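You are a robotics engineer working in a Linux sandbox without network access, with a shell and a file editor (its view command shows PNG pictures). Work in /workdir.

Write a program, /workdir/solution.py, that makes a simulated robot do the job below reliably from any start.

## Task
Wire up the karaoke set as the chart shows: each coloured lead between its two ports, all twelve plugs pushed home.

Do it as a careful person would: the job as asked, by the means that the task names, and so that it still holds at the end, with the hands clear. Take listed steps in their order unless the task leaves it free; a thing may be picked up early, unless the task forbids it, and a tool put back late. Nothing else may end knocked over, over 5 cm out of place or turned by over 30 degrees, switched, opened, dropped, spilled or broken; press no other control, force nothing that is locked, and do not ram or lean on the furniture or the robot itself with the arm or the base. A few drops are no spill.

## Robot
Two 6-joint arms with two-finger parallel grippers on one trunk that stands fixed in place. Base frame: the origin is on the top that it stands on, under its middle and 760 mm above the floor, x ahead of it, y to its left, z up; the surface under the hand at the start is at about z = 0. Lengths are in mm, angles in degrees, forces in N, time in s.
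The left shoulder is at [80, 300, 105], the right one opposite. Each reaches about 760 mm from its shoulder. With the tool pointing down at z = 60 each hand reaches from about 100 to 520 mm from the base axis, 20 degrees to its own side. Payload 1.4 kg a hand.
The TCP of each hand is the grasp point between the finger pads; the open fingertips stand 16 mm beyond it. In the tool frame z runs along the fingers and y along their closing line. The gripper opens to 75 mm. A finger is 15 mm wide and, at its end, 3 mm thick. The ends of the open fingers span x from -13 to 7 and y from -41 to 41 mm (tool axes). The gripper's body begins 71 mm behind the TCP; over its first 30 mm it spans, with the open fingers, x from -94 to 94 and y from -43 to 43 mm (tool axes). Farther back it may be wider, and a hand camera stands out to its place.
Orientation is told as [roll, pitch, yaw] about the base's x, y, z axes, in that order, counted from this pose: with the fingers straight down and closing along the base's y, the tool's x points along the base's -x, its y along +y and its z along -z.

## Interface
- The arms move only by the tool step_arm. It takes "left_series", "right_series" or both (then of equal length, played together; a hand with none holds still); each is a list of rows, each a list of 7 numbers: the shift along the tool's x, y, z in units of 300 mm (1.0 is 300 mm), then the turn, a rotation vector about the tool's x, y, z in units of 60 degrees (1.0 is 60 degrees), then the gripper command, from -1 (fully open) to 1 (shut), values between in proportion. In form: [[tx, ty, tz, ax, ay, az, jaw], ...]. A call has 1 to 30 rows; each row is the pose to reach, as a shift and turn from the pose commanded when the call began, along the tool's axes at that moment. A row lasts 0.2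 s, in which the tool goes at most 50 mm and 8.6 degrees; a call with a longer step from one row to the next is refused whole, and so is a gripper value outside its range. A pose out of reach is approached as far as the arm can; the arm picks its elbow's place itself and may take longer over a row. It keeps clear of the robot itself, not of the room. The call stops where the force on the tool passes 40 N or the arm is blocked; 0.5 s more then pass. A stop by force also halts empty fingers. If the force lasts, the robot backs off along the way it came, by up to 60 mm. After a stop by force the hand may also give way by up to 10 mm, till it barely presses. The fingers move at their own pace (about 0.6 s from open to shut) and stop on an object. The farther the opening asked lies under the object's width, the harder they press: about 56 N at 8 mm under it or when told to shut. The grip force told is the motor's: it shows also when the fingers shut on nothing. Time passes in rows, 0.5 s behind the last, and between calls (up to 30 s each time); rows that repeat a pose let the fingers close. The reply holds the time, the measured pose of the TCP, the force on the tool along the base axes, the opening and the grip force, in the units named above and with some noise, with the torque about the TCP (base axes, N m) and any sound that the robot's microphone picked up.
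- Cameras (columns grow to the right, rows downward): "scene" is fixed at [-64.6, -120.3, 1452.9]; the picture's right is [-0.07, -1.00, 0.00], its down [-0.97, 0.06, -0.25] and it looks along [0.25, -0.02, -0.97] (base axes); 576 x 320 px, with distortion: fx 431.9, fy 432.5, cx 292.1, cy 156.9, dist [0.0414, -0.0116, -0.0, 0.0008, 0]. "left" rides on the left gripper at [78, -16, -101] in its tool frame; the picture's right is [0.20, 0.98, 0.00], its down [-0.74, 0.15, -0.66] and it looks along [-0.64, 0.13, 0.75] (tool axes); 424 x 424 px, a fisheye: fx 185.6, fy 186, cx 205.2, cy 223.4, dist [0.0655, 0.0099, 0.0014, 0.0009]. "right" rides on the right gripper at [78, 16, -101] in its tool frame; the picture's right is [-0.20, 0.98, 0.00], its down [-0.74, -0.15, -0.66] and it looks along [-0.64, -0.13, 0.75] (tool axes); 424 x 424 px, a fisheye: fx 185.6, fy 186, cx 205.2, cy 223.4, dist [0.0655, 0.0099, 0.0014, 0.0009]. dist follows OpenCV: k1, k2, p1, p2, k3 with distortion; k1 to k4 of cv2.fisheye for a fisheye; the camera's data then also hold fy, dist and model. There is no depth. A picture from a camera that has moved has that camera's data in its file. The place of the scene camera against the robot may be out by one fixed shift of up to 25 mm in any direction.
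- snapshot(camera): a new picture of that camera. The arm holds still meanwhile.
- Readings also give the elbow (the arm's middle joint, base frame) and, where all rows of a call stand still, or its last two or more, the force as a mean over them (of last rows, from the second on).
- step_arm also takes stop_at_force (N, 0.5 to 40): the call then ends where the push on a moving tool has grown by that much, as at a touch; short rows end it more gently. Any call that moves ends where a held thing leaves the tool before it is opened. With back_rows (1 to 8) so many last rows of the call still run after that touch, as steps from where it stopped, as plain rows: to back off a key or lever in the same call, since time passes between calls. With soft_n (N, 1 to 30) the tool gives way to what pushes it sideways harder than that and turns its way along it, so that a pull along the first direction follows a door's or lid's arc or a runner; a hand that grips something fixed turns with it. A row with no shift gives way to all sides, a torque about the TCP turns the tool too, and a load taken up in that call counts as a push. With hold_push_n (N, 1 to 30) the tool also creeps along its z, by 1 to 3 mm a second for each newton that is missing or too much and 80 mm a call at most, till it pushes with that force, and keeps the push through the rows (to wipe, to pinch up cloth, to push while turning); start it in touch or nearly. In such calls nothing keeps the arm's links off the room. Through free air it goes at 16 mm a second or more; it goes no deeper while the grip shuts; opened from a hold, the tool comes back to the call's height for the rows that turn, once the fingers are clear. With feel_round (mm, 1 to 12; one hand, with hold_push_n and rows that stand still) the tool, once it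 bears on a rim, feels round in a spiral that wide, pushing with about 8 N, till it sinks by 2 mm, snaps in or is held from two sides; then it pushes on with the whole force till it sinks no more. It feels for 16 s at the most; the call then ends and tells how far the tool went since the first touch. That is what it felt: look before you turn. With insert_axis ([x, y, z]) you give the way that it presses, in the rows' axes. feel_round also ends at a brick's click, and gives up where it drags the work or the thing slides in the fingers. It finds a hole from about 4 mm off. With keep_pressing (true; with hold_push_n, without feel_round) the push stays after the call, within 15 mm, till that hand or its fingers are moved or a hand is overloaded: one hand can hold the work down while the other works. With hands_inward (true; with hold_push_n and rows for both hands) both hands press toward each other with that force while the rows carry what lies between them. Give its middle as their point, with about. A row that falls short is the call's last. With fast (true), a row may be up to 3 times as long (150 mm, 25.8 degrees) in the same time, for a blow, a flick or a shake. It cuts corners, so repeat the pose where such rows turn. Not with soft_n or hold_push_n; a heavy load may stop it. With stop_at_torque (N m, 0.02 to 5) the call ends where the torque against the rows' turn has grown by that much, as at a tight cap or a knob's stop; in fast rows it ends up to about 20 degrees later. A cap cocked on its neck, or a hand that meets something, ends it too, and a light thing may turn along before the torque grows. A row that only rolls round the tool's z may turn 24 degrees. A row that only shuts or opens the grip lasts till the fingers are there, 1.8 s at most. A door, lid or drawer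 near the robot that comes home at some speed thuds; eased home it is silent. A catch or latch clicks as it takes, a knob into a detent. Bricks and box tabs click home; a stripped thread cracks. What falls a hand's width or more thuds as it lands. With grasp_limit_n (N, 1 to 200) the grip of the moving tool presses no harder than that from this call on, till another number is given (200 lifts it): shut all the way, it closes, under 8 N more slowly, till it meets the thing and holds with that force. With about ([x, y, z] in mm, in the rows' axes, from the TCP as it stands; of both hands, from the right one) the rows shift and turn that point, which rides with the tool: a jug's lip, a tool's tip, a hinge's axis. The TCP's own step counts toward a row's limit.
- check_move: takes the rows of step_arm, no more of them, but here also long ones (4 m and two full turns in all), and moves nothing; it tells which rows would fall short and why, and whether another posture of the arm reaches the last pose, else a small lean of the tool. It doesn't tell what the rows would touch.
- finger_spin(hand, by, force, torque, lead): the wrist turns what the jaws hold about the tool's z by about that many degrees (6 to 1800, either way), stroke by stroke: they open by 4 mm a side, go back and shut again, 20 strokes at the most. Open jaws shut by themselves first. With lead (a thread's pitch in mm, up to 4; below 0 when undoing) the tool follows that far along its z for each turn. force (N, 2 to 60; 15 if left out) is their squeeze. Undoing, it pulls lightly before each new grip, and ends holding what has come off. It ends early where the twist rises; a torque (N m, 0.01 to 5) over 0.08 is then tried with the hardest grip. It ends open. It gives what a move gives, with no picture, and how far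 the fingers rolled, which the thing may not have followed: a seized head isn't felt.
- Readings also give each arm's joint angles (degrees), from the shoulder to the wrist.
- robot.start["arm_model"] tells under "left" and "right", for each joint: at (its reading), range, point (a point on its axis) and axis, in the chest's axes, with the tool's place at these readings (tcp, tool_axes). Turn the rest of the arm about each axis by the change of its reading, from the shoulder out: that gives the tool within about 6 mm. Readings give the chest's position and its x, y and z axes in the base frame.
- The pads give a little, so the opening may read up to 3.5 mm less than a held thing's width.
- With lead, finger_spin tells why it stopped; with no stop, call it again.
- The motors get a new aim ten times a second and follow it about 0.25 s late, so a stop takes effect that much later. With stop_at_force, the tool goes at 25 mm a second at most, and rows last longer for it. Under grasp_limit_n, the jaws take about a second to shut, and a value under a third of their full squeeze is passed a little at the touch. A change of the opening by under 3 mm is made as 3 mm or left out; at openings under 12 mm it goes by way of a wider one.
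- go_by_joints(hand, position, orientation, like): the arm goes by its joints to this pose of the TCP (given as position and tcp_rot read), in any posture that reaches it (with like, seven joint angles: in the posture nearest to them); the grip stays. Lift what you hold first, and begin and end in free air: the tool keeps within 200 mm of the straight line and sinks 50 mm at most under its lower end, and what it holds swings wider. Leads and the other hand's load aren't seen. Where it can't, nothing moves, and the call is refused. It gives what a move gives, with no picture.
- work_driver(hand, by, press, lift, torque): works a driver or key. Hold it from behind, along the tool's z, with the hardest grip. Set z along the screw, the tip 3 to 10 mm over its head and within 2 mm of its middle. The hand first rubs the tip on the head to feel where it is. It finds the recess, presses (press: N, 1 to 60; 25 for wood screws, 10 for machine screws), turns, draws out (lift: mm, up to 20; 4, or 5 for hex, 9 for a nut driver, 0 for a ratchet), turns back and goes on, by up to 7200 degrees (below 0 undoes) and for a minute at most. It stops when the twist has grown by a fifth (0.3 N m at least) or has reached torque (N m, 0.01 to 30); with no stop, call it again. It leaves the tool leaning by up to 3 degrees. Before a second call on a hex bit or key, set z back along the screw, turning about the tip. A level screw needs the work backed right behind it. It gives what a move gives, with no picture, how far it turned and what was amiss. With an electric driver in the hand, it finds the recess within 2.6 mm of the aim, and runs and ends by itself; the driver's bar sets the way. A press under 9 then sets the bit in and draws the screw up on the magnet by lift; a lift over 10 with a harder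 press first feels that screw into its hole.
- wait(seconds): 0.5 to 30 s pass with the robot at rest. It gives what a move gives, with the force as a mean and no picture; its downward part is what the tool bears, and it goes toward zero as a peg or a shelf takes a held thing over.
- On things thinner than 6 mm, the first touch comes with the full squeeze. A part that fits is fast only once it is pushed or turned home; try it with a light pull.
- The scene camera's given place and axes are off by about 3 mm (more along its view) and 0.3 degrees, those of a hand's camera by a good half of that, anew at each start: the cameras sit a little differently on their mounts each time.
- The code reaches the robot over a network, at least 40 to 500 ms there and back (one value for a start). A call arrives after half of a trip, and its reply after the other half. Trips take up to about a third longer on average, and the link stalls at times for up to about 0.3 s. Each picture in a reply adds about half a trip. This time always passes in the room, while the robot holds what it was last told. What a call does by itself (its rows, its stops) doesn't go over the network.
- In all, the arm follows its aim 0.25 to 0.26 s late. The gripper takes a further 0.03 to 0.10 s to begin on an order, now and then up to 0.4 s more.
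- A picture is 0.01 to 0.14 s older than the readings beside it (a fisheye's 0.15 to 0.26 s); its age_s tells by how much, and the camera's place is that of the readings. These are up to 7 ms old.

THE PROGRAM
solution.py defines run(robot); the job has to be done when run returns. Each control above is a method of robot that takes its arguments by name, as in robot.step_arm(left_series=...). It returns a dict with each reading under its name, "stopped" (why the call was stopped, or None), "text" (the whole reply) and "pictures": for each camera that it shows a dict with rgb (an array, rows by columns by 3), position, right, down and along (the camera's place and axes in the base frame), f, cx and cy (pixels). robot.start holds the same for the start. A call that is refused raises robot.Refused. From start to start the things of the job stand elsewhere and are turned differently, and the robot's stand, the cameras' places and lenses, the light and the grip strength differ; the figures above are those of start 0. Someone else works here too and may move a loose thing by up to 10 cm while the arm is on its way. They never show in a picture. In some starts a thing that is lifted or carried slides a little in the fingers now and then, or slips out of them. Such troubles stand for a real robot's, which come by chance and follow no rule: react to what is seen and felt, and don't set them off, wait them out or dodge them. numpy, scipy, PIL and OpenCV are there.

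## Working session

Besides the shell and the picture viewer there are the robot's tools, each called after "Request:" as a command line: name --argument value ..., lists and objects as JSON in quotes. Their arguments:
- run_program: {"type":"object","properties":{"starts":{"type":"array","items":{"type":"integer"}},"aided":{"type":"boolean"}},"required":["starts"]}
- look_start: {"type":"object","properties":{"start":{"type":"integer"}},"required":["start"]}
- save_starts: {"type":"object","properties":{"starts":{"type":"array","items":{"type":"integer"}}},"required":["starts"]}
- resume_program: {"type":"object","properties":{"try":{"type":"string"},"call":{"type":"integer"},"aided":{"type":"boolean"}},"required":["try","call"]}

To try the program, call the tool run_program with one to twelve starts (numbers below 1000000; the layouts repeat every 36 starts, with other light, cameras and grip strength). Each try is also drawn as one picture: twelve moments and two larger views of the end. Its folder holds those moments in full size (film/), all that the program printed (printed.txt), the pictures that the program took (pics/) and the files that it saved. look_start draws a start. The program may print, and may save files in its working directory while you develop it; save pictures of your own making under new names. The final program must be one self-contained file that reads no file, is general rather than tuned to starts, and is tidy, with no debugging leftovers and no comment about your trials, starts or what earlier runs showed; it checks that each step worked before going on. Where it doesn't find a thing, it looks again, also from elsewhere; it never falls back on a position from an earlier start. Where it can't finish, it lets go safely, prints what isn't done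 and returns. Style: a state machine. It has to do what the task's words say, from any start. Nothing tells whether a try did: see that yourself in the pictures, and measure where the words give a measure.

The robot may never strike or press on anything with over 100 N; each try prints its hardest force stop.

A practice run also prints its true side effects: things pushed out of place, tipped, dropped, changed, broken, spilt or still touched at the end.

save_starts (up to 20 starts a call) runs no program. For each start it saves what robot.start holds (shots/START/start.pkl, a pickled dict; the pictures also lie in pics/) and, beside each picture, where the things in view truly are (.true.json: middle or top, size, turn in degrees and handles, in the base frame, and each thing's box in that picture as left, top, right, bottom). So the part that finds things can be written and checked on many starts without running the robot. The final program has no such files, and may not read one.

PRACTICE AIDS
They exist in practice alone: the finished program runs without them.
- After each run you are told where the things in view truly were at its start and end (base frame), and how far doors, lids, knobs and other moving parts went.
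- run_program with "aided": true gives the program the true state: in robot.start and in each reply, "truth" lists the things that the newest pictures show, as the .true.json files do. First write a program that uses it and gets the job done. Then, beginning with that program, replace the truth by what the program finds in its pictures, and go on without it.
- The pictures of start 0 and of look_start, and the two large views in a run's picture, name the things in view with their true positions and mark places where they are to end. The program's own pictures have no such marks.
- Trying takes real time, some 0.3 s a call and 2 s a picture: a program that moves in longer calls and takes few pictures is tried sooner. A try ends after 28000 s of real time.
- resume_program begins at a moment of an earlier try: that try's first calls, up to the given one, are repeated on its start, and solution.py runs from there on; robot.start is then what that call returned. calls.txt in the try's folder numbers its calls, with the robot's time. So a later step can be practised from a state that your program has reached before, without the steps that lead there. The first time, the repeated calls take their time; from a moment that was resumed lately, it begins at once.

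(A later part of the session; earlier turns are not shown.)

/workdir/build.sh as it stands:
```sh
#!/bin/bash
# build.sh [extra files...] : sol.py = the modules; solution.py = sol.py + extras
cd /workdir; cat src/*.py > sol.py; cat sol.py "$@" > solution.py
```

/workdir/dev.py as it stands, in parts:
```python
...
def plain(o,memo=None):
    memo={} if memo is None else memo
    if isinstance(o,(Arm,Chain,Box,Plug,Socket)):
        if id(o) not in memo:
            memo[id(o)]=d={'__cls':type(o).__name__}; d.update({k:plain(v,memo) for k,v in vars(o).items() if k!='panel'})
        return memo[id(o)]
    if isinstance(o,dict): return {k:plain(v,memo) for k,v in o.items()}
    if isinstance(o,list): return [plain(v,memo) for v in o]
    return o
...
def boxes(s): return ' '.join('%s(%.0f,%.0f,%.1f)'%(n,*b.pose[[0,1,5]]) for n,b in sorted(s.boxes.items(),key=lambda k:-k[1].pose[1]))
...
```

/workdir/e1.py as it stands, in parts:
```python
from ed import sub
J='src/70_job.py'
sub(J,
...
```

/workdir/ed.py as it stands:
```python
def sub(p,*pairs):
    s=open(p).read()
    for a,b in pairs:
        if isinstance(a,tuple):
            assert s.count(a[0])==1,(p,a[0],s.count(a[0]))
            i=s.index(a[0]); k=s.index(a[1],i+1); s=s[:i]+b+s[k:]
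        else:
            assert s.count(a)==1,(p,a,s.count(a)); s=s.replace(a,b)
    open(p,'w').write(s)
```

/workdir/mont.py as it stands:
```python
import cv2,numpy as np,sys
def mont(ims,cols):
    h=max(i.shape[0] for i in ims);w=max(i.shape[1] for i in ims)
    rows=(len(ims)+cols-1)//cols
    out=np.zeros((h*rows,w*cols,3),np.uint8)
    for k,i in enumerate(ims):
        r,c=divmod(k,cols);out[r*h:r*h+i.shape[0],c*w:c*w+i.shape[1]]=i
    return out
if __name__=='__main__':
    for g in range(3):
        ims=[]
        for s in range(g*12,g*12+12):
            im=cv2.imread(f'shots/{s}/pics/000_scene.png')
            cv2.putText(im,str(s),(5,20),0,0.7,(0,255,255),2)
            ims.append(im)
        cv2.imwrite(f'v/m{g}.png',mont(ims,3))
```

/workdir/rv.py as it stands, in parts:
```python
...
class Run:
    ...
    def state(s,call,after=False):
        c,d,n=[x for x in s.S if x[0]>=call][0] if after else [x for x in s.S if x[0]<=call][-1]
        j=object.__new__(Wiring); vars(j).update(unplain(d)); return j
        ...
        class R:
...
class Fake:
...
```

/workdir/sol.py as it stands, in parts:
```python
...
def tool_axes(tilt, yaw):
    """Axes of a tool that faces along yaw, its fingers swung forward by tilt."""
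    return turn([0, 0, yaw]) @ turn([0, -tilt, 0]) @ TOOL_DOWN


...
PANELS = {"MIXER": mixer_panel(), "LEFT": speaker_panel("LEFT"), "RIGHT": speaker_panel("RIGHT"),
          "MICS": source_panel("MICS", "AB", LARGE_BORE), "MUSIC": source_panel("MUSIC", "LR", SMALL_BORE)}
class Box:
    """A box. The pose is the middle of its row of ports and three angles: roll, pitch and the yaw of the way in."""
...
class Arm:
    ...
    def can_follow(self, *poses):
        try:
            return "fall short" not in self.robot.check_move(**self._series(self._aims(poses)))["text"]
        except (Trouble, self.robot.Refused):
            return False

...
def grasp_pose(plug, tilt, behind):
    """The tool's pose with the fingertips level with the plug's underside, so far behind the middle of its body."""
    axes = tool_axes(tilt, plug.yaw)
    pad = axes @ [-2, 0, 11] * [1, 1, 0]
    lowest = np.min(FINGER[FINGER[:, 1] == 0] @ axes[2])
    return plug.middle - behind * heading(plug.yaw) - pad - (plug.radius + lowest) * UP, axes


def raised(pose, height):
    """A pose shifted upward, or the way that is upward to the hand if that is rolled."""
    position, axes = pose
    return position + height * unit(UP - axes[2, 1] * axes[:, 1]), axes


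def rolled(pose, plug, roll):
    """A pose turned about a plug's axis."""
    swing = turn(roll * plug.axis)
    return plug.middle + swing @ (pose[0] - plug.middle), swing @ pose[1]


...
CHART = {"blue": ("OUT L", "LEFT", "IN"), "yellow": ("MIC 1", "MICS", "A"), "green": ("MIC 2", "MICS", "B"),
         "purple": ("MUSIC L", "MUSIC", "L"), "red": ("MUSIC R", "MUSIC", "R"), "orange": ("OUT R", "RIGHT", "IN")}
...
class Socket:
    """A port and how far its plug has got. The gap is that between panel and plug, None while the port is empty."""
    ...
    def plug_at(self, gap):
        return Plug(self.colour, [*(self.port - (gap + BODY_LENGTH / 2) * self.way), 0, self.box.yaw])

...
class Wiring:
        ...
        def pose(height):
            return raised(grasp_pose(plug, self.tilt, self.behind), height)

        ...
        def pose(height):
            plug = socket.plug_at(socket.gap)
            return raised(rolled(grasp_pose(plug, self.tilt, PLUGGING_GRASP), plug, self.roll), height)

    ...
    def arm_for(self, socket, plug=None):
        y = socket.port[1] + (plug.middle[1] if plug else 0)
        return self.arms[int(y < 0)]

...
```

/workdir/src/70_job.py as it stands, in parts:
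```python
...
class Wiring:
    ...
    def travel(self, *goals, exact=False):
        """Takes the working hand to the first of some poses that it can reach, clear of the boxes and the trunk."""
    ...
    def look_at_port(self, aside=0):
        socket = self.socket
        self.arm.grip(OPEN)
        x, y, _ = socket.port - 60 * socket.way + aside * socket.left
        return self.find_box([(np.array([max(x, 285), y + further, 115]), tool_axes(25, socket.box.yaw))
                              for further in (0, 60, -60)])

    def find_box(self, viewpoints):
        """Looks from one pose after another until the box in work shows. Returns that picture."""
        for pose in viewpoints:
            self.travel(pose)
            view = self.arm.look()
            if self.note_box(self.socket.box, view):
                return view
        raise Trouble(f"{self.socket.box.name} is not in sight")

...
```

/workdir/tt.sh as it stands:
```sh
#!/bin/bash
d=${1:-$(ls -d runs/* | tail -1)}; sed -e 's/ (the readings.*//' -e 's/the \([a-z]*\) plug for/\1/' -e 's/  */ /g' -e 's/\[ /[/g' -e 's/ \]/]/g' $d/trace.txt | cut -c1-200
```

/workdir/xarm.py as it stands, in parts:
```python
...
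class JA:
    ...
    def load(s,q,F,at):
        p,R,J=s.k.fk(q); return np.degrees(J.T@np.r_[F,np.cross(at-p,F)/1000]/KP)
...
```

```bash
cd /workdir && cat > t22.py <<'E'
from rv import *
B=pickle.load(open('boxes.pkl','rb')); R=Run('036_start10'); j=R.state(34)
for a in j.arms: a.robot=Fake()
print(len(B))
for s,P in sorted(B.items()):
    j.boxes={n:Box(n,P[n],P[n][5]) for n in PANELS if n in P}
    j.sockets=[Socket(c,j.boxes[n],l) for c,(m,o,p) in CHART.items() for n,l in (('MIXER',m),(o,p)) if n in P]
    bad=[]
    for k in j.sockets:
        arm=j.arm_for(k); x,y,_=k.port-60*k.way
        if not arm.can_follow((np.array([max(x,285),y,115]),tool_axes(25,k.box.yaw))): bad.append(('look',k.box.name,k.label))
        for tilt in (46,39):
            pl=k.plug_at(0)
            if not arm.can_follow(*[rolled(grasp_pose(pl,tilt,8),pl,r) for r in (0,-15,15)],raised(grasp_pose(pl,tilt,8),40)): bad.append((tilt,k.box.name,k.label))
    print(s,' '.join('%s(%.0f,%.0f,%.0f)'%(n[:3],*b.pose[[0,1,5]]) for n,b in sorted(j.boxes.items(),key=lambda k:-k[1].pose[1])),bad)
E
python t22.py
```

```text
10
1 LEF(442,235,-0) MIC(407,80,-1) MIX(359,-145,0) MUS(498,-326,5) RIG(454,-533,-7) []
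3 LEF(439,234,-0) MIC(408,76,0) MIX(361,-150,0) MUS(504,-321,3) RIG(431,-519,0) []
7 LEF(448,532,-2) MIC(445,373,-1) MIX(350,154,-1) MUS(506,-10,13) RIG(448,-235,-4) []
10 LEF(440,234,-0) MIC(418,79,-4) MIX(350,-149,1) MUS(486,-300,-1) RIG(447,-523,-2) []
16 LEF(434,533,-0) MIC(370,374,3) MIX(356,149,0) MUS(443,-77,5) RIG(455,-228,-7) []
22 LEF(439,232,-1) MIC(413,79,1) MIX(356,-152,-0) MUS(506,-286,-11) []
26 MIC(439,73,-0) MIX(360,-152,0) MUS(506,-327,12) []
27 LEF(445,224,-1) MIC(427,84,-7) MIX(360,-153,-1) MUS(502,-343,11) RIG(448,-524,-1) []
29 LEF(438,234,-1) MIC(418,78,0) MIX(349,-108,-1) MUS(522,-274,-12) []
30 LEF(440,233,-0) MIC(355,73,-1) MIX(362,-152,0) MUS(536,-299,5) RIG(445,-533,-1) []
```

```bash
cd /workdir && cat > e2.py <<'E'
from ed import sub
J='src/70_job.py'
sub(J,
('''        return self.find_box([(np.array([max(x, 285), y + further, 115]), tool_axes(25, socket.box.yaw))
                              for further in (0, 60, -60)])
''','''        return self.find_box([(np.array([max(x - back, 285), y + further, 115]), tool_axes(25 + back / 5, socket.box.yaw))
                              for back, further in ((0, 0), (0, 60), (0, -60), (60, 0))])
'''),
('''        for pose in viewpoints:
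            self.travel(pose)
''','''        for pose in filter(self.arm.can_take, viewpoints):
            self.travel(pose)
'''))
E
grep -n "can_take" -A7 src/50_arm.py | head -12
```

```text
144:    def can_take(self, *poses):
145-        """Tells whether poses are in reach with some room to spare, coming by way of the free space round the shoulder."""
146-        lead_in = []
147-        for position, axes in ((self.position, self.axes), poses[0]):
148-            outward = (position - self.chain.pivots[0]) * [1, 1, 0]
149-            lead_in.append((position + max(FREE_RADIUS - np.linalg.norm(outward), 0) * unit(outward), axes))
150-        return self.can_follow(*lead_in, *[(position - [10, 0, 0], axes) for position, axes in poses])
151-
```

```bash
cd /workdir && cat > e2.py <<'E'
from ed import sub
J='src/70_job.py'
sub(J,
('''        return self.find_box([(np.array([max(x, 285), y + further, 115]), tool_axes(25, socket.box.yaw))
                              for further in (0, 60, -60)])
''','''        return self.find_box([(np.array([max(x - back, 285), y + further, 115]), tool_axes(tilt, socket.box.yaw))
                              for back, further, tilt in ((0, 0, 25), (0, 60, 25), (0, -60, 25), (60, 0, 36))])
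'''),
('''        for pose in viewpoints:
            self.travel(pose)
''','''        for tried in range(len(viewpoints)):
            self.travel(*viewpoints[tried:])
'''))
E
python e2.py && ./build.sh dev.py && python - <<'E'
import ast,builtins
src=open('/workdir/sol.py').read(); t=ast.parse(src)
names={n.id for n in ast.walk(t) if isinstance(n,ast.Name) and isinstance(n.ctx,ast.Load)}
defd={n.id for n in ast.walk(t) if isinstance(n,ast.Name) and not isinstance(n.ctx,ast.Load)}|{n.name for n in ast.walk(t) if isinstance(n,(ast.FunctionDef,ast.ClassDef))}|{a.arg for n in ast.walk(t) if isinstance(n,ast.arguments) for a in n.args+n.kwonlyargs+([n.vararg] if n.vararg else [])}|{(a.asname or a.name) for n in ast.walk(t) if isinstance(n,(ast.Import,ast.ImportFrom)) for a in n.names}|{n.name for n in ast.walk(t) if isinstance(n,ast.ExceptHandler)}
print('undefined',names-defd-set(dir(builtins))); print('unused',{d for d in defd if d and d.isupper()}-names)
attrs={n.attr for n in ast.walk(t) if isinstance(n,ast.Attribute) and isinstance(n.ctx,ast.Load) and isinstance(n.value,ast.Name) and n.value.id in('self','socket','arm','held','plug','box','view')}
st={n.attr for n in ast.walk(t) if isinstance(n,ast.Attribute) and not isinstance(n.ctx,ast.Load)}|defd
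print('attrs',attrs-st)
E
```

```text
undefined set()
unused set()
attrs set()
```

Request:
run_program --starts '[18,29]'

```text
start 18: the program crashed; ended at 62 s after 34 calls; force stops 0; side effects: none; picture: runs/037_start18/film.png
truly, at the start (base frame, mm): blue lead middle [170.0, 43.0, 3.0]; blue plug middle [281.0, -175.0, 8.0], turned -90.0 degrees; blue plug middle [265.0, 266.0, 8.0], turned -89.0 degrees; yellow lead middle [171.0, 47.0, 5.0]; yellow plug middle [273.0, -129.0, 8.0], turned -90.0 degrees; yellow plug middle [240.0, 228.0, 8.0], turned -86.0 degrees; green lead middle [174.0, 54.0, 3.0]; green plug middle [241.0, -90.0, 8.0], turned -98.0 degrees; green plug middle [249.0, 180.0, 8.0], turned -98.0 degrees; purple lead middle [208.0, -460.0, 2.0]; purple plug middle [268.0, -320.0, 6.0], turned -86.0 degrees; purple plug middle [275.0, -593.0, 6.0], turned -87.0 degrees; red lead middle [201.0, -452.0, 2.0]; red plug middle [282.0, -275.0, 6.0], turned -90.0 degrees; red plug middle [282.0, -630.0, 6.0], turned -90.0 degrees; orange lead middle [133.0, -445.0, 3.0]
truly, at the end (base frame, mm): blue lead middle [170.0, 43.0, 3.0]; blue plug middle [281.0, -175.0, 8.0], turned -90.0 degrees; blue plug middle [265.0, 266.0, 8.0], turned -89.0 degrees; yellow lead middle [171.0, 47.0, 5.0]; yellow plug middle [273.0, -129.0, 8.0], turned -90.0 degrees; yellow plug middle [240.0, 228.0, 8.0], turned -86.0 degrees; green lead middle [174.0, 54.0, 3.0]; green plug middle [241.0, -90.0, 8.0], turned -98.0 degrees; green plug middle [249.0, 180.0, 8.0], turned -98.0 degrees; purple lead middle [208.0, -460.0, 2.0]; purple plug middle [268.0, -320.0, 6.0], turned -86.0 degrees; purple plug middle [275.0, -593.0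, 6.0], turned -87.0 degrees; red lead middle [201.0, -452.0, 2.0]; red plug middle [282.0, -275.0, 6.0], turned -90.0 degrees; red plug middle [282.0, -630.0, 6.0], turned -90.0 degrees; orange lead middle [133.0, -445.0, 3.0]
Traceback (most recent call last):
  File "solution.py", line 1789, in run
    JOB[0]=job; job.run()
                ~~~~~~~^^
  File "solution.py", line 1174, in run
    state = state()
  File "solution.py", line 1722, in g
    if before: before(s,*a,**k)
               ~~~~~~^^^^^^^^^^
  File "solution.py", line 1759, in f
    snap_state(s); STATES[-1]+=(name,)
    ~~~~~~~~~~^^^
  File "solution.py", line 1733, in snap_state
    STATES.append((CALLS[0],pickle.loads(pickle.dumps(plain(d)))))
                                         ~~~~~~~~~~~~^^^^^^^^^^
_pickle.PicklingError: Can't pickle <class '<run_path>.Block'>: import of module '<run_path>' failed

start 29: the program crashed; ended at 66 s after 34 calls; force stops 0; side effects: none; picture: runs/037_start29/film.png
truly, at the start (base frame, mm): blue lead middle [142.0, 117.0, 3.0]; blue plug middle [228.0, -111.0, 8.0], turned -94.0 degrees; blue plug middle [262.0, 328.0, 8.0], turned -94.0 degrees; yellow lead middle [185.0, 108.0, 3.0]; yellow plug middle [271.0, -70.0, 8.0], turned -91.0 degrees; yellow plug middle [275.0, 285.0, 8.0], turned -91.0 degrees; green lead middle [244.0, 128.0, 3.0]; green plug middle [288.0, -19.0, 8.0], turned -102.0 degrees; green plug middle [344.0, 245.0, 8.0], turned -102.0 degrees; purple lead middle [194.0, -398.0, 2.0]; purple plug middle [254.0, -260.0, 6.0], turned -87.0 degrees; purple plug middle [266.0, -530.0, 6.0], turned -87.0 degrees; red lead middle [177.0, -398.0, 2.0]; red plug middle [256.0, -220.0, 6.0], turned -90.0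 degrees; red plug middle [258.0, -575.0, 6.0], turned -90.0 degrees; orange lead middle [141.0, -404.0, 3.0]
truly, at the end (base frame, mm): blue lead middle [142.0, 117.0, 3.0]; blue plug middle [228.0, -111.0, 8.0], turned -94.0 degrees; blue plug middle [262.0, 328.0, 8.0], turned -94.0 degrees; yellow lead middle [185.0, 108.0, 3.0]; yellow plug middle [271.0, -70.0, 8.0], turned -91.0 degrees; yellow plug middle [275.0, 285.0, 8.0], turned -91.0 degrees; green lead middle [244.0, 128.0, 3.0]; green plug middle [288.0, -19.0, 8.0], turned -102.0 degrees; green plug middle [344.0, 245.0, 8.0], turned -102.0 degrees; purple lead middle [194.0, -398.0, 2.0]; purple plug middle [254.0, -260.0, 6.0], turned -87.0 degrees; purple plug middle [266.0, -530.0, 6.0], turned -87.0 degrees; red lead middle [177.0, -398.0, 2.0]; red plug middle [256.0, -220.0, 6.0], turned -90.0 degrees; red plug middle [258.0, -575.0, 6.0], turned -90.0 degrees; orange lead middle [141.0, -404.0, 3.0]
Traceback (most recent call last):
  File "solution.py", line 1789, in run
    JOB[0]=job; job.run()
                ~~~~~~~^^
  File "solution.py", line 1174, in run
    state = state()
  File "solution.py", line 1722, in g
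    if before: before(s,*a,**k)
               ~~~~~~^^^^^^^^^^
  File "solution.py", line 1759, in f
    snap_state(s); STATES[-1]+=(name,)
    ~~~~~~~~~~^^^
  File "solution.py", line 1733, in snap_state
    STATES.append((CALLS[0],pickle.loads(pickle.dumps(plain(d)))))
                                         ~~~~~~~~~~~~^^^^^^^^^^
_pickle.PicklingError: Can't pickle <class '<run_path>.Block'>: import of module '<run_path>' failed
```

```bash
cd /workdir && sed -i 's/(Arm,Chain,Box,Plug,Socket)/(Arm,Chain,Box,Plug,Socket,Block)/' dev.py && ./build.sh dev.py && cat > chk.py <<'E'
import ast,builtins
src=open('/workdir/sol.py').read(); t=ast.parse(src)
names={n.id for n in ast.walk(t) if isinstance(n,ast.Name) and isinstance(n.ctx,ast.Load)}
defd={n.id for n in ast.walk(t) if isinstance(n,ast.Name) and not isinstance(n.ctx,ast.Load)}|{n.name for n in ast.walk(t) if isinstance(n,(ast.FunctionDef,ast.ClassDef))}|{a.arg for n in ast.walk(t) if isinstance(n,ast.arguments) for a in n.args+n.kwonlyargs+([n.vararg] if n.vararg else [])}|{(a.asname or a.name) for n in ast.walk(t) if isinstance(n,(ast.Import,ast.ImportFrom)) for a in n.names}|{n.name for n in ast.walk(t) if isinstance(n,ast.ExceptHandler)}
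print('undefined',names-defd-set(dir(builtins))); print('unused',{d for d in defd if d and d.isupper()}-names)
attrs={n.attr for n in ast.walk(t) if isinstance(n,ast.Attribute) and isinstance(n.ctx,ast.Load) and isinstance(n.value,ast.Name) and n.value.id in('self','socket','arm','held','plug','box','view')}
st={n.attr for n in ast.walk(t) if isinstance(n,ast.Attribute) and not isinstance(n.ctx,ast.Load)}|defd
print('attrs',attrs-st)
used=names|{n.attr for n in ast.walk(t) if isinstance(n,ast.Attribute) and isinstance(n.ctx,ast.Load)}
print('unused defs',{n.name for n in ast.walk(t) if isinstance(n,ast.FunctionDef)}-used)
E
python chk.py
```

```text
undefined set()
unused set()
attrs set()
unused defs {'__str__'}
```

Request:
run_program --starts '[18,29]'

```text
start 18: the program ran to its end; ended at 1201 s after 799 calls; force stops 0; side effects: none; picture: runs/038_start18/film.png
truly, at the start (base frame, mm): blue lead middle [170.0, 43.0, 3.0]; blue plug middle [281.0, -175.0, 8.0], turned -90.0 degrees; blue plug middle [265.0, 266.0, 8.0], turned -89.0 degrees; yellow lead middle [171.0, 47.0, 5.0]; yellow plug middle [273.0, -129.0, 8.0], turned -90.0 degrees; yellow plug middle [240.0, 228.0, 8.0], turned -86.0 degrees; green lead middle [174.0, 54.0, 3.0]; green plug middle [241.0, -90.0, 8.0], turned -98.0 degrees; green plug middle [249.0, 180.0, 8.0], turned -98.0 degrees; purple lead middle [208.0, -460.0, 2.0]; purple plug middle [268.0, -320.0, 6.0], turned -86.0 degrees; purple plug middle [275.0, -593.0, 6.0], turned -87.0 degrees; red lead middle [201.0, -452.0, 2.0]; red plug middle [282.0, -275.0, 6.0], turned -90.0 degrees; red plug middle [282.0, -630.0, 6.0], turned -90.0 degrees; orange lead middle [133.0, -445.0, 3.0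]
truly, at the end (base frame, mm): blue lead middle [251.0, 54.0, 10.0]; blue plug middle [346.0, -103.0, 30.0], turned -88.0 degrees; blue plug middle [429.0, 191.0, 30.0], turned -93.0 degrees; yellow lead middle [259.0, -12.0, 13.0]; yellow plug middle [347.0, -142.0, 30.0], turned -89.0 degrees; yellow plug middle [419.0, 59.0, 30.0], turned -90.0 degrees; green lead middle [285.0, -84.0, 16.0]; green plug middle [348.0, -183.0, 30.0], turned -88.0 degrees; green plug middle [419.0, -1.0, 30.0], turned -90.0 degrees; purple lead middle [303.0, -324.0, 15.0]; purple plug middle [341.0, -222.0, 30.0], turned -89.0 degrees; purple plug middle [441.0, -394.0, 30.0], turned -90.0 degrees; red lead middle [272.0, -380.0, 12.0]; red plug middle [341.0, -262.0, 30.0], turned -89.0 degrees; red plug middle [440.0, -454.0, 30.0], turned -90.0 degrees; orange lead middle [252.0, -450.0, 10.0]

start 29: the program ran to its end; ended at 4982 s after 3293 calls; force stops 0; side effects: none; picture: runs/038_start29/film.png
truly, at the start (base frame, mm): blue lead middle [142.0, 117.0, 3.0]; blue plug middle [228.0, -111.0, 8.0], turned -94.0 degrees; blue plug middle [262.0, 328.0, 8.0], turned -94.0 degrees; yellow lead middle [185.0, 108.0, 3.0]; yellow plug middle [271.0, -70.0, 8.0], turned -91.0 degrees; yellow plug middle [275.0, 285.0, 8.0], turned -91.0 degrees; green lead middle [244.0, 128.0, 3.0]; green plug middle [288.0, -19.0, 8.0], turned -102.0 degrees; green plug middle [344.0, 245.0, 8.0], turned -102.0 degrees; purple lead middle [194.0, -398.0, 2.0]; purple plug middle [254.0, -260.0, 6.0], turned -87.0 degrees; purple plug middle [266.0, -530.0, 6.0], turned -87.0 degrees; red lead middle [177.0, -398.0, 2.0]; red plug middle [256.0, -220.0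, 6.0], turned -90.0 degrees; red plug middle [258.0, -575.0, 6.0], turned -90.0 degrees; orange lead middle [141.0, -404.0, 3.0]
truly, at the end (base frame, mm): blue lead middle [397.0, 81.0, 10.0]; blue plug middle [603.0, -3.0, 8.0], turned -46.0 degrees; blue plug middle [433.0, 243.0, 30.0], turned -94.0 degrees; yellow lead middle [268.0, 64.0, 12.0]; yellow plug middle [345.0, -47.0, 30.0], turned -90.0 degrees; yellow plug middle [444.0, 123.0, 30.0], turned -94.0 degrees; green lead middle [298.0, 6.0, 21.0]; green plug middle [345.0, -87.0, 30.0], turned -90.0 degrees; green plug middle [440.0, 63.0, 30.0], turned -94.0 degrees; purple lead middle [381.0, -264.0, 21.0]; purple plug middle [276.0, -151.0, 7.0], turned -13.0 degrees; purple plug middle [565.0, -289.0, 30.0], turned -79.0 degrees; red lead middle [364.0, -287.0, 13.0]; red plug middle [337.0, -166.0, 30.0], turned -91.0 degrees; red plug middle [574.0, -348.0, 30.0], turned -80.0 degrees; orange lead middle [250.0, -347.0, 6.0]
While at 'pick': the green plug for MIXER MIC 2 does not show between the fingers
While at 'back_off': the orange plug for MIXER OUT R did not find its hole
While at 'push': the right arm cannot reach [585. -10.  51.]
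While at 'verify': the blue plug for MIXER OUT L is not in its port
While at 'back_off': the red plug for MIXER MUSIC R did not find its hole
While at 'regrip': the fingers do not hold the purple plug for MIXER MUSIC L by its body
While at 'regrip': the fingers do not hold the purple plug for MIXER MUSIC L by its body
While at 'regrip': the fingers do not hold the purple plug for MIXER MUSIC L by its body
While at 'regrip': the fingers do not hold the purple plug for MIXER MUSIC L by its body
While at 'carry': the orange plug for MIXER OUT R and its port are not both in sight
While at 'pick': the red plug for MIXER MUSIC R does not show between the fingers
While at 'pick': the orange plug for MIXER OUT R does not show between the fingers
While at 'pick': the orange plug for MIXER OUT R does not show between the fingers
While at 'pick': the orange plug for MIXER OUT R does not show between the fingers
While at 'pick': the orange plug for MIXER OUT R does not show between the fingers
While at 'pick': the orange plug for MIXER OUT R does not show between the fingers
While at 'pick': the orange plug for MIXER OUT R does not show between the fingers
Not done: the blue plug for MIXER OUT L is not plugged in.
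Not done: the purple plug for MIXER MUSIC L is not pushed home.
Not done: the orange plug for MIXER OUT R is not plugged in.
```

```bash
cd /workdir && ./tt.sh runs/038_start29 | grep -vE "gap|CARRY|ENTER|T6.0|None snap|  seen| seen [-0-9.]* miss" | head -190
```

```text
 0 SURVEY None None
 34 LEFT(438,234,-0.9) MICS(419,79,0.8) MIXER(350,-107,-0.8) MUSIC(522,-276,-11.8) RIGHT(455,-521,-16.7) 
 bl(253,333,-2) ye(267,288,2) gr(337,250,-11) gr(279,-18,-13) ye(261,-70,-1) bl(218,-110,-5) or(228,-183,1) re(254,-221,1) pu(252,-263,1) pu(265,-527,3) re(259,-572,1) or(244,-619,2)
 34 MAKE_ROOM green MICS B left
 44 press 3.0 [404.6 142.8 43.3] [-3.6 0.3 -3.3] box [420. 79.3 1.9] f [-4. -0. 1.]
 45 press 3.5 [404.8 142.8 42.8] [-5.6 -0.4 -5.5] box [420. 79.3 1.9] f [-6. -2. 0.]
 46 press 4.4 [406.2 145.2 44.8] [-6.5 1. -5.4] box [420. 79.3 1.9] f [-6. 0. -1.]
 47 press 5.3 [412.3 146. 47.9] [-2.7 1.6 -3.3] box [420. 79.3 1.9] f [-6. 1. -2.]
 48 press 5.7 [417.5 147.3 51.6] [0.2 2.6 1.] box [420. 79.3 1.9] f [-7. 0. -1.]
 49 press 5.7 [417.9 147.8 45.] [-1.6 3.1 -3.1] box [420. 79.3 1.9] f [-6. 1. -1.]
 50 press 5.9 [422. 148.6 48.3] [0.2 3.6 -0.6] box [420. 79.3 1.9] f [-5. 1. -0.]
 51 press 5.9 [422.6 148.6 46.2] [-1.4 3.4 -1.9] box [420. 79.3 1.9] f [-5. 0. 1.]
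 52 press 6.1 [425.8 149.5 46.9] [-0.5 3.6 -1.4] box [420. 79.3 1.9] f [-7. 1. 0.]
 53 press 6.1 [426. 149.5 47.9] [-0.3 3.8 -0.3] box [420. 79.3 1.9] f [-4. -0. 1.]
 54 LEFT(438,234,-0.9) MICS(420,79,1.9) MIXER(350,-107,-0.8) MUSIC(522,-276,-11.8) RIGHT(455,-521,-16.7) 
 bl(253,333,-2) ye(267,288,2) gr(337,250,-11) gr(279,-18,-13) ye(261,-70,-1) bl(218,-110,-5) or(228,-183,1) re(254,-221,1) pu(252,-263,1) pu(265,-527,3) re(259,-572,1) or(244,-619,2)
 54 MAKE_ROOM green MICS B left
 58 note MICS False [420. 79.3 28.1 1.9] [420. 79.3 28.1 0.2 2.9 1.9]
 61 note MICS False [420. 79.3 28.1 1.9] [420. 79.3 28.1 0.2 2.9 1.9]
 64 note MICS True [420. 79.3 28.1 1.9] [426. 91.6 32.6 3.4 -1.6 1.2]
 64 LEFT(438,234,-0.9) MICS(426,92,1.2) MIXER(350,-107,-0.8) MUSIC(522,-276,-11.8) RIGHT(455,-521,-16.7) 
 bl(253,333,-2) ye(267,288,2) gr(337,250,-11) gr(279,-18,-13) ye(261,-70,-1) bl(218,-110,-5) or(228,-183,1) re(254,-221,1) pu(252,-263,1) pu(265,-527,3) re(259,-572,1) or(244,-619,2)
 66 MAKE_ROOM purple MUSIC L right
 76 press 3.0 [500.2 -340.9 42.7] [-1.8 -0.6 -1.7] box [524.2 -277.4 -11.5] f [-5. 2. -1.]
 77 press 3.2 [500.2 -341.1 41.6] [-4. -0.1 -3.6] box [524.2 -277.4 -11.5] f [-2. 0. 0.]
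 78 press 3.8 [500.6 -340.8 41.1] [-5.7 1.2 -5.5] box [524.2 -277.4 -11.5] f [-5. 1. -0.]
 79 press 4.7 [502.5 -343.1 42.5] [-5.8 0.3 -5.7] box [524.2 -277.4 -11.5] f [-8. 1. 0.]
 80 press 5.6 [509.8 -347.3 49.3] [-0.6 -2.9 0.1] box [524.2 -277.4 -11.5] f [-6. 1. 0.]
 81 press 5.6 [512.2 -348. 47.] [-0.6 -3.6 0.3] box [524.2 -277.4 -11.5] f [-4. 0. -0.]
 82 press 5.6 [514.6 -349. 44.] [-0.5 -4.2 -1.4] box [524.2 -277.4 -11.5] f [-6. 1. 0.]
 83 press 5.5 [515. -349.9 44.1] [-2.3 -4.8 -1.5] box [524.2 -277.4 -11.5] f [-6. -0. 0.]
 84 press 5.7 [518.9 -350.5 45.2] [-0.7 -5. -0.5] box [524.2 -277.4 -11.5] f [-6. 0. 1.]
 85 press 5.6 [519.1 -350.4 43.6] [-0.5 -5.2 -1.8] box [524.2 -277.4 -11.5] f [-6. 0. -1.]
 86 LEFT(438,234,-0.9) MICS(426,92,1.2) MIXER(350,-107,-0.8) MUSIC(524,-277,-11.5) RIGHT(455,-521,-16.7) 
 bl(253,333,-2) ye(267,288,2) gr(337,250,-11) gr(279,-18,-13) ye(261,-70,-1) bl(218,-110,-5) or(228,-183,1) re(254,-221,1) pu(252,-263,1) pu(265,-527,3) re(259,-572,1) or(244,-619,2)
 86 MAKE_ROOM purple MUSIC L right
 90 note MUSIC True [524.2 -277.4 26.3 -11.5] [531.5 -287.7 29.5 0.9 1.2 -1.9]
 96 press 3.0 [518.6 -352.4 39.2] [-3.4 1.7 -3.7] box [531.6 -290.5 0.6] f [-4. 0. -1.]
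 97 press 3.5 [518.9 -352.6 40.5] [-5.3 3.3 -4.3] box [531.6 -290.5 0.6] f [-6. 0. -0.]
 98 press 4.3 [520. -354.3 39.3] [-6.5 3.7 -6.7] box [531.6 -290.5 0.6] f [-6. 0. -1.]
 99 press 5.3 [527.9 -360.4 47.] [-0.8 -0.7 -0.8] box [531.6 -290.5 0.6] f [-6. 0. -1.]
 100 press 5.4 [530.2 -359.1 44.8] [-0.7 -0.3 -0.9] box [531.6 -290.5 0.6] f [-4. -1. 1.]
 101 press 5.5 [532.7 -360.3 45.2] [-0.5 -1.4 0.4] box [531.6 -290.5 0.6] f [-5. -1. -0.]
 102 press 5.6 [535.1 -359.1 43.2] [-0.3 -0.1 -0.5] box [531.6 -290.5 0.6] f [-6. 0. 0.]
 103 press 5.6 [536.9 -361.8 42.2] [-0.7 -1.7 -1.3] box [531.6 -290.5 0.6] f [-6. -1. -0.]
 104 press 5.7 [541.1 -362.1 44.9] [1.2 -1.8 1.1] box [531.6 -290.5 0.6] f [-6. -1. -1.]
 105 press 5.5 [541.1 -362.4 43.9] [1.3 -2.6 1.1] box [531.6 -290.5 0.6] f [-6. -0. -0.]
 106 LEFT(438,234,-0.9) MICS(426,92,1.2) MIXER(350,-107,-0.8) MUSIC(532,-291,0.6) RIGHT(455,-521,-16.7) 
 bl(253,333,-2) ye(267,288,2) gr(337,250,-11) gr(279,-18,-13) ye(261,-70,-1) bl(218,-110,-5) or(228,-183,1) re(254,-221,1) pu(252,-263,1) pu(265,-527,3) re(259,-572,1) or(244,-619,2)
 106 MAKE_ROOM purple MUSIC L right
 110 note MUSIC True [531.6 -290.5 26.6 0.6] [545.2 -301.4 29.1 0.7 0. 5.6]
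 116 press 3.0 [540.7 -367.3 44.3] [0.3 -1.5 -0.1] box [548.1 -303.5 3.6] f [-2. 1. 1.]
 117 press 3.0 [541.1 -367.5 43.4] [-0.7 -2. -1.1] box [548.1 -303.5 3.6] f [-3. 0. -1.]
 118 press 3.1 [541.2 -367.2 42.9] [-1.9 -2. -2.] box [548.1 -303.5 3.6] f [-4. 0. -0.]
 119 press 3.4 [541.3 -367.1 41.8] [-3.2 -1.9 -4.] box [548.1 -303.5 3.6] f [-4. 0. 0.]
 120 press 3.9 [541.4 -368.2 42.9] [-4.5 -2.6 -4.1] box [548.1 -303.5 3.6] f [-4. -0. 0.]
 121 press 4.6 [541.9 -367.5 41.6] [-5.4 -1.8 -6.2] box [548.1 -303.5 3.6] f [-5. -1. -0.]
 122 press 5.4 [547.6 -369.7 47.9] [-1.2 -3.4 -1.4] box [548.1 -303.5 3.6] f [-5. -1. 1.]
 123 press 5.6 [550.2 -370.5 47.4] [0.1 -4.7 -0.1] box [548.1 -303.5 3.6] f [-6. -1. 0.]
 124 press 5.7 [551.2 -369.1 45.4] [-0.3 -4. -0.6] box [548.1 -303.5 3.6] f [-4. -1. 0.]
 125 press 5.8 [551.2 -369.3 46.3] [-0.2 -4.4 0.8] box [548.1 -303.5 3.6] f [-7. 0. -0.]
 126 LEFT(438,234,-0.9) MICS(426,92,1.2) MIXER(350,-107,-0.8) MUSIC(548,-303,3.6) RIGHT(455,-521,-16.7) 
 bl(253,333,-2) ye(267,288,2) gr(337,250,-11) gr(279,-18,-13) ye(261,-70,-1) bl(218,-110,-5) or(228,-183,1) re(254,-221,1) pu(252,-263,1) pu(265,-527,3) re(259,-572,1) or(244,-619,2)
 126 MAKE_ROOM purple MUSIC L right
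 130 note MUSIC True [548.1 -303.5 26. 3.6] [551.9 -306.9 28.7 0.5 0. 9.1]
 130 LEFT(438,234,-0.9) MICS(426,92,1.2) MIXER(350,-107,-0.8) MUSIC(552,-307,9.1) RIGHT(455,-521,-16.7) 
 bl(253,333,-2) ye(267,288,2) gr(337,250,-11) gr(279,-18,-13) ye(261,-70,-1) bl(218,-110,-5) or(228,-183,1) re(254,-221,1) pu(252,-263,1) pu(265,-527,3) re(259,-572,1) or(244,-619,2)
 130 LOCATE yellow MIXER MIC 1 right
 134 PICK yellow MIXER MIC 1 right tilt 46 0 8.0 [260.4 -70.3 6.7 -1. -0.3] spot None
 141 hold [15.9 0. -9.3 -2.5 0.] 13.4 f [-2. 0. 3.]
 146 note MIXER True [349.8 -107. 30. -0.8] [348.4 -103.4 30.4 -0.1 4.1 -0.6]
 156 P2.0 > -7.2 side 1.0 up 0.4 f [-2. -0. 0.]
 158 P3.5 > -12.6 side 0.3 up -0.7 f [-1. -2. -2.]
 158 PUSH yellow MIXER MIC 1 right
 168 VERIFY yellow MIXER MIC 1 right
 172 note MIXER True [347.8 -100.9 29.3 -0.6] [350.1 -106.2 30.5 -0.1 0.4 -1.1]
 172 measure MIC 1 True 0.0 seen 1.1 sharp 0.11 True [350.1 -106.2 -1.1]
 172 LOCATE green MIXER MIC 2 right
 176 PICK green MIXER MIC 2 right tilt 46 0 8.0 [277.9 -17.7 7.3 -1. -12.5] spot None
 183 hold [17.1 0. -9.6 -2.2 0.] 13.1 f [-2. -0. 3.]
 185 TROUBLE green MIXER MIC 2 does not show between the fingers
 185 RECOVER green MIXER MIC 2 right
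 185 LAY_DOWN green MIXER MIC 2 right
 191 LOCATE red MIXER MUSIC R right
 206 PICK red MIXER MUSIC R right tilt 20 0 7 [252.6 -219.5 5.1 -1.8 0.6] spot [310. -267.5]
 213 hold [15.1 0. -5.3 23.7 0.] 10.2 f [-4. -2. 4.]
 214 LAY_DOWN red MIXER MUSIC R right
 220 LOCATE orange MIXER OUT R right
 246 PICK orange MIXER OUT R right tilt 20 0 0 [225.2 -181. 8.2 0.7 1.7] spot [280. -193.]
 253 hold [8. 0. -6.7 23.7 0.] 13.4 f [-1. 1. 2.]
 254 LAY_DOWN orange MIXER OUT R right
 260 LOCATE orange MIXER OUT R right
 264 PICK orange MIXER OUT R right tilt 46 0 8.0 [279.3 -193.3 7.9 0.9 -1.] spot None
 271 hold [15.2 0. -9.3 -2.3 0.] 13.4 f [-1. 0. 4.]
 276 note MIXER True [350.1 -106.2 30.5 -1.1] [346.4 -104.3 29.5 -1. 3.7 -3.1]
 286 P2.0 > -2.6 side -2.2 up -0.0 f [0. 1. -1.]
 288 P3.5 > -2.7 side -1.1 up 0.2 f [-3. -0. -3.]
 288 PUSH orange MIXER OUT R right
 294 BACK_OFF orange MIXER OUT R right
 295 T0.0 > 12.3 side -1.1 up -0.9 f [1. 3. 1.]
 306 P2.0 > -3.5 side -1.1 up -0.8 f [-3. -1. -1.]
 308 P3.5 > -3.8 side -1.3 up 0.0 f [-3. 1. 0.]
 308 PUSH orange MIXER OUT R right
 314 BACK_OFF orange MIXER OUT R right
 315 T0.0 > 12.2 side -2.0 up 0.2 f [1. 3. -0.]
 326 P2.0 > -2.1 side 0.0 up -2.3 f [-1. 1. -0.]
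 328 P3.5 > -1.6 side 0.1 up -2.9 f [-3. -2. -0.]
 328 PUSH orange MIXER OUT R right
 334 BACK_OFF orange MIXER OUT R right
 335 T0.0 > 12.3 side -0.8 up -3.6 f [0. 2. 0.]
 344 P2.0 > -2.0 side -1.6 up 0.3 f [-1. 0. -2.]
 346 P3.5 > -2.5 side -1.1 up 0.9 f [-4. 0. -1.]
 346 PUSH orange MIXER OUT R right
 352 BACK_OFF orange MIXER OUT R right
 353 T0.0 > 13.8 side -1.9 up -0.3 f [1. 2. -0.]
 354 TROUBLE orange MIXER OUT R did not find its hole
 354 RECOVER orange MIXER OUT R right
 354 LAY_DOWN orange MIXER OUT R right
 360 LOCATE green MIXER MIC 2 right
 370 PICK green MIXER MIC 2 right tilt 20 0 0 [276.7 -16.7 7.7 -0.2 -11.5] spot [280. 31.3]
 377 hold [9. 0. -6.6 24. 0.] 13.8 f [-1. -0. 2.]
 378 LAY_DOWN green MIXER MIC 2 right
 384 LOCATE blue MIXER OUT L right
 388 PICK blue MIXER OUT L right tilt 46 0 8.0 [217.4 -110.5 6.8 -0.6 -4.1] spot None
 395 hold [15.8 0. -9.7 -2.6 0.] 13.8 f [-3. 0. 5.]
 400 note MIXER True [346.9 -104.5 29.1 0.7] [342.7 -102.9 31.3 0.1 0. 2.8]
 410 P2.0 > -10.4 side 0.3 up -7.7 f [-0. -1. -1.]
 412 P3.5 > -18.8 side 0.4 up -11.9 f [-0. 0. -0.]
 412 PUSH blue MIXER OUT L right
 432 TROUBLE the right arm cannot reach [585. -10. 51.]
 432 RECOVER blue MIXER OUT L right
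 434 VERIFY blue MIXER OUT L right
 438 measure OUT L True None seen 99.0 sharp 0.00 False [350.8 -107.2 -1.3]
 438 measure MIC 1 True 0.0 seen -0.5 sharp 0.12 True [350.8 -107.2 -1.3]
 438 TROUBLE blue MIXER OUT L is not in its port
 438 RECOVER blue MIXER OUT L right
 439 SEARCH blue MIXER OUT L right
 442 note MICS True [426. 91.6 32.6 1.2] [428.5 103.6 31.1 0.4 -0.5 -10.]
 475 LEFT(438,234,-0.9) MICS(429,104,-10.0) MIXER(351,-107,-1.3) MUSIC(552,-307,9.1) RIGHT(455,-521,-16.7) 
 bl(258,329,45) ye(266,287,-6) gr(338,251,-28) gr(282,30,1) or(279,-188,-2) pu(250,-263,0) re(308,-268,-8) pu(262,-529,3) re(255,-576,11) or(240,-620,2)
 475 SEARCH blue MIXER OUT L right
 514 LEFT(438,234,-0.9) MICS(429,104,-10.0) MIXER(351,-107,-1.3) MUSIC(552,-307,9.1) RIGHT(455,-521,-16.7) 
 bl(259,329,46) ye(268,286,-7) gr(338,251,-28) gr(282,28,-2) or(280,-186,-3) pu(251,-261,1) re(311,-262,-15) pu(265,-528,3) re(257,-575,12) or(241,-620,3)
 514 LOCATE orange MIXER OUT R right
 530 PICK orange MIXER OUT R right tilt 20 0 0 [279.7 -189.5 7.5 0.3 -1.4] spot [280. -165.5]
 537 hold [8.6 0. -6.6 23.9 0.] 14.1 f [1. 0. 5.]
 538 LAY_DOWN orange MIXER OUT R right
 544 SEARCH orange MIXER OUT R right
 580 LEFT(438,234,-0.9) MICS(429,104,-10.0) MIXER(351,-107,-1.3) MUSIC(552,-307,9.1) RIGHT(455,-521,-16.7) 
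 bl(258,329,45) ye(266,287,-7) gr(338,251,-29) gr(282,29,-2) or(277,-165,0) pu(250,-261,2) re(308,-268,-7) pu(262,-528,4) re(255,-576,12) or(240,-618,-5)
 580 SEARCH orange MIXER OUT R right
 619 LEFT(438,234,-0.9) MICS(429,104,-10.0) MIXER(351,-107,-1.3) MUSIC(552,-307,9.1) RIGHT(455,-521,-16.7) 
 bl(259,329,46) ye(268,286,-8) gr(338,251,-28) gr(283,29,-1) or(277,-163,-0) pu(251,-261,2) re(311,-262,-12) pu(265,-528,3) re(257,-575,12) or(242,-618,-5)
 619 LOCATE red MIXER MUSIC R right
 623 PICK red MIXER MUSIC R right tilt 46 0 8.0 [308.6 -269.6 4.6 -2.9 -5.7] spot None
 630 hold [14.3 0. -9.3 -2.2 0.] 10.6 f [0. 0. 2.]
 635 note MIXER True [350.8 -107.2 29.7 -1.3] [349.6 -104.2 28.2 0. 5.4 0.7]
 647 P2.0 > -2.6 side -0.4 up -1.0 f [-3. -1. -1.]
 649 P3.5 > -3.0 side 0.2 up -0.4 f [-4. 0. -0.]
 649 PUSH red MIXER MUSIC R right
 655 BACK_OFF red MIXER MUSIC R right
 656 T0.0 > 13.2 side -1.5 up -1.9 f [1. 3. 0.]
 665 P2.0 > -3.5 side -0.2 up -0.7 f [-0. 1. -0.]
 667 P3.5 > -3.5 side -0.7 up -0.7 f [-3. 2. 2.]
 667 PUSH red MIXER MUSIC R right
 673 BACK_OFF red MIXER MUSIC R right
 674 T0.0 > 13.4 side -1.1 up -0.7 f [1. 2. 0.]
 683 P2.0 > -3.5 side 0.7 up -1.4 f [-2. 0. 0.]
 685 P3.5 > -3.1 side 0.1 up -1.1 f [-4. -1. -0.]
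 685 PUSH red MIXER MUSIC R right
 691 BACK_OFF red MIXER MUSIC R right
 692 T0.0 > 13.8 side 0.6 up -0.7 f [0. 2. 1.]
 701 P2.0 > -3.1 side 0.3 up 1.3 f [-0. 2. -1.]
 703 P3.5 > -3.0 side -0.4 up 0.6 f [-3. 0. -0.]
 703 PUSH red MIXER MUSIC R right
 709 BACK_OFF red MIXER MUSIC R right
 710 T0.0 > 13.4 side -2.0 up 1.3 f [-0. 2. -1.]
 711 TROUBLE red MIXER MUSIC R did not find its hole
 711 RECOVER red MIXER MUSIC R right
 711 LAY_DOWN red MIXER MUSIC R right
 717 SEARCH red MIXER MUSIC R right
 753 LEFT(438,234,-0.9) MICS(429,104,-10.0) MIXER(347,-105,0.7) MUSIC(552,-307,9.1) RIGHT(455,-521,-16.7) 
 bl(258,329,46) ye(266,287,-6) gr(337,251,-29) gr(282,30,0) or(277,-165,-0) pu(251,-261,2) re(307,-265,-11) pu(262,-529,2) re(256,-577,10) or(239,-619,-4)
 753 SEARCH red MIXER MUSIC R right
 792 LEFT(438,234,-0.9) MICS(429,104,-10.0) MIXER(347,-105,0.7) MUSIC(552,-307,9.1) RIGHT(455,-521,-16.7) 
 bl(258,328,46) ye(268,286,-9) gr(338,251,-28) gr(282,29,1) or(278,-162,1) re(309,-259,-19) pu(252,-263,-1) pu(265,-528,2) re(258,-575,10) or(242,-618,-5)
 794 MAKE_ROOM yellow MICS A left
 804 press 3.0 [406.2 37.2 43.1] [-3.2 -0.5 -3.8] box [431.4 100.6 -11.1] f [-4. -0. -0.]
 805 press 3.5 [406.4 37.3 45.] [-5.1 0.2 -3.9] box [431.4 100.6 -11.1] f [-6. 2. -2.]
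 806 press 4.2 [408.1 35.5 44.8] [-5.6 -0.4 -5.] box [431.4 100.6 -11.1] f [-6. 0. -0.]
```

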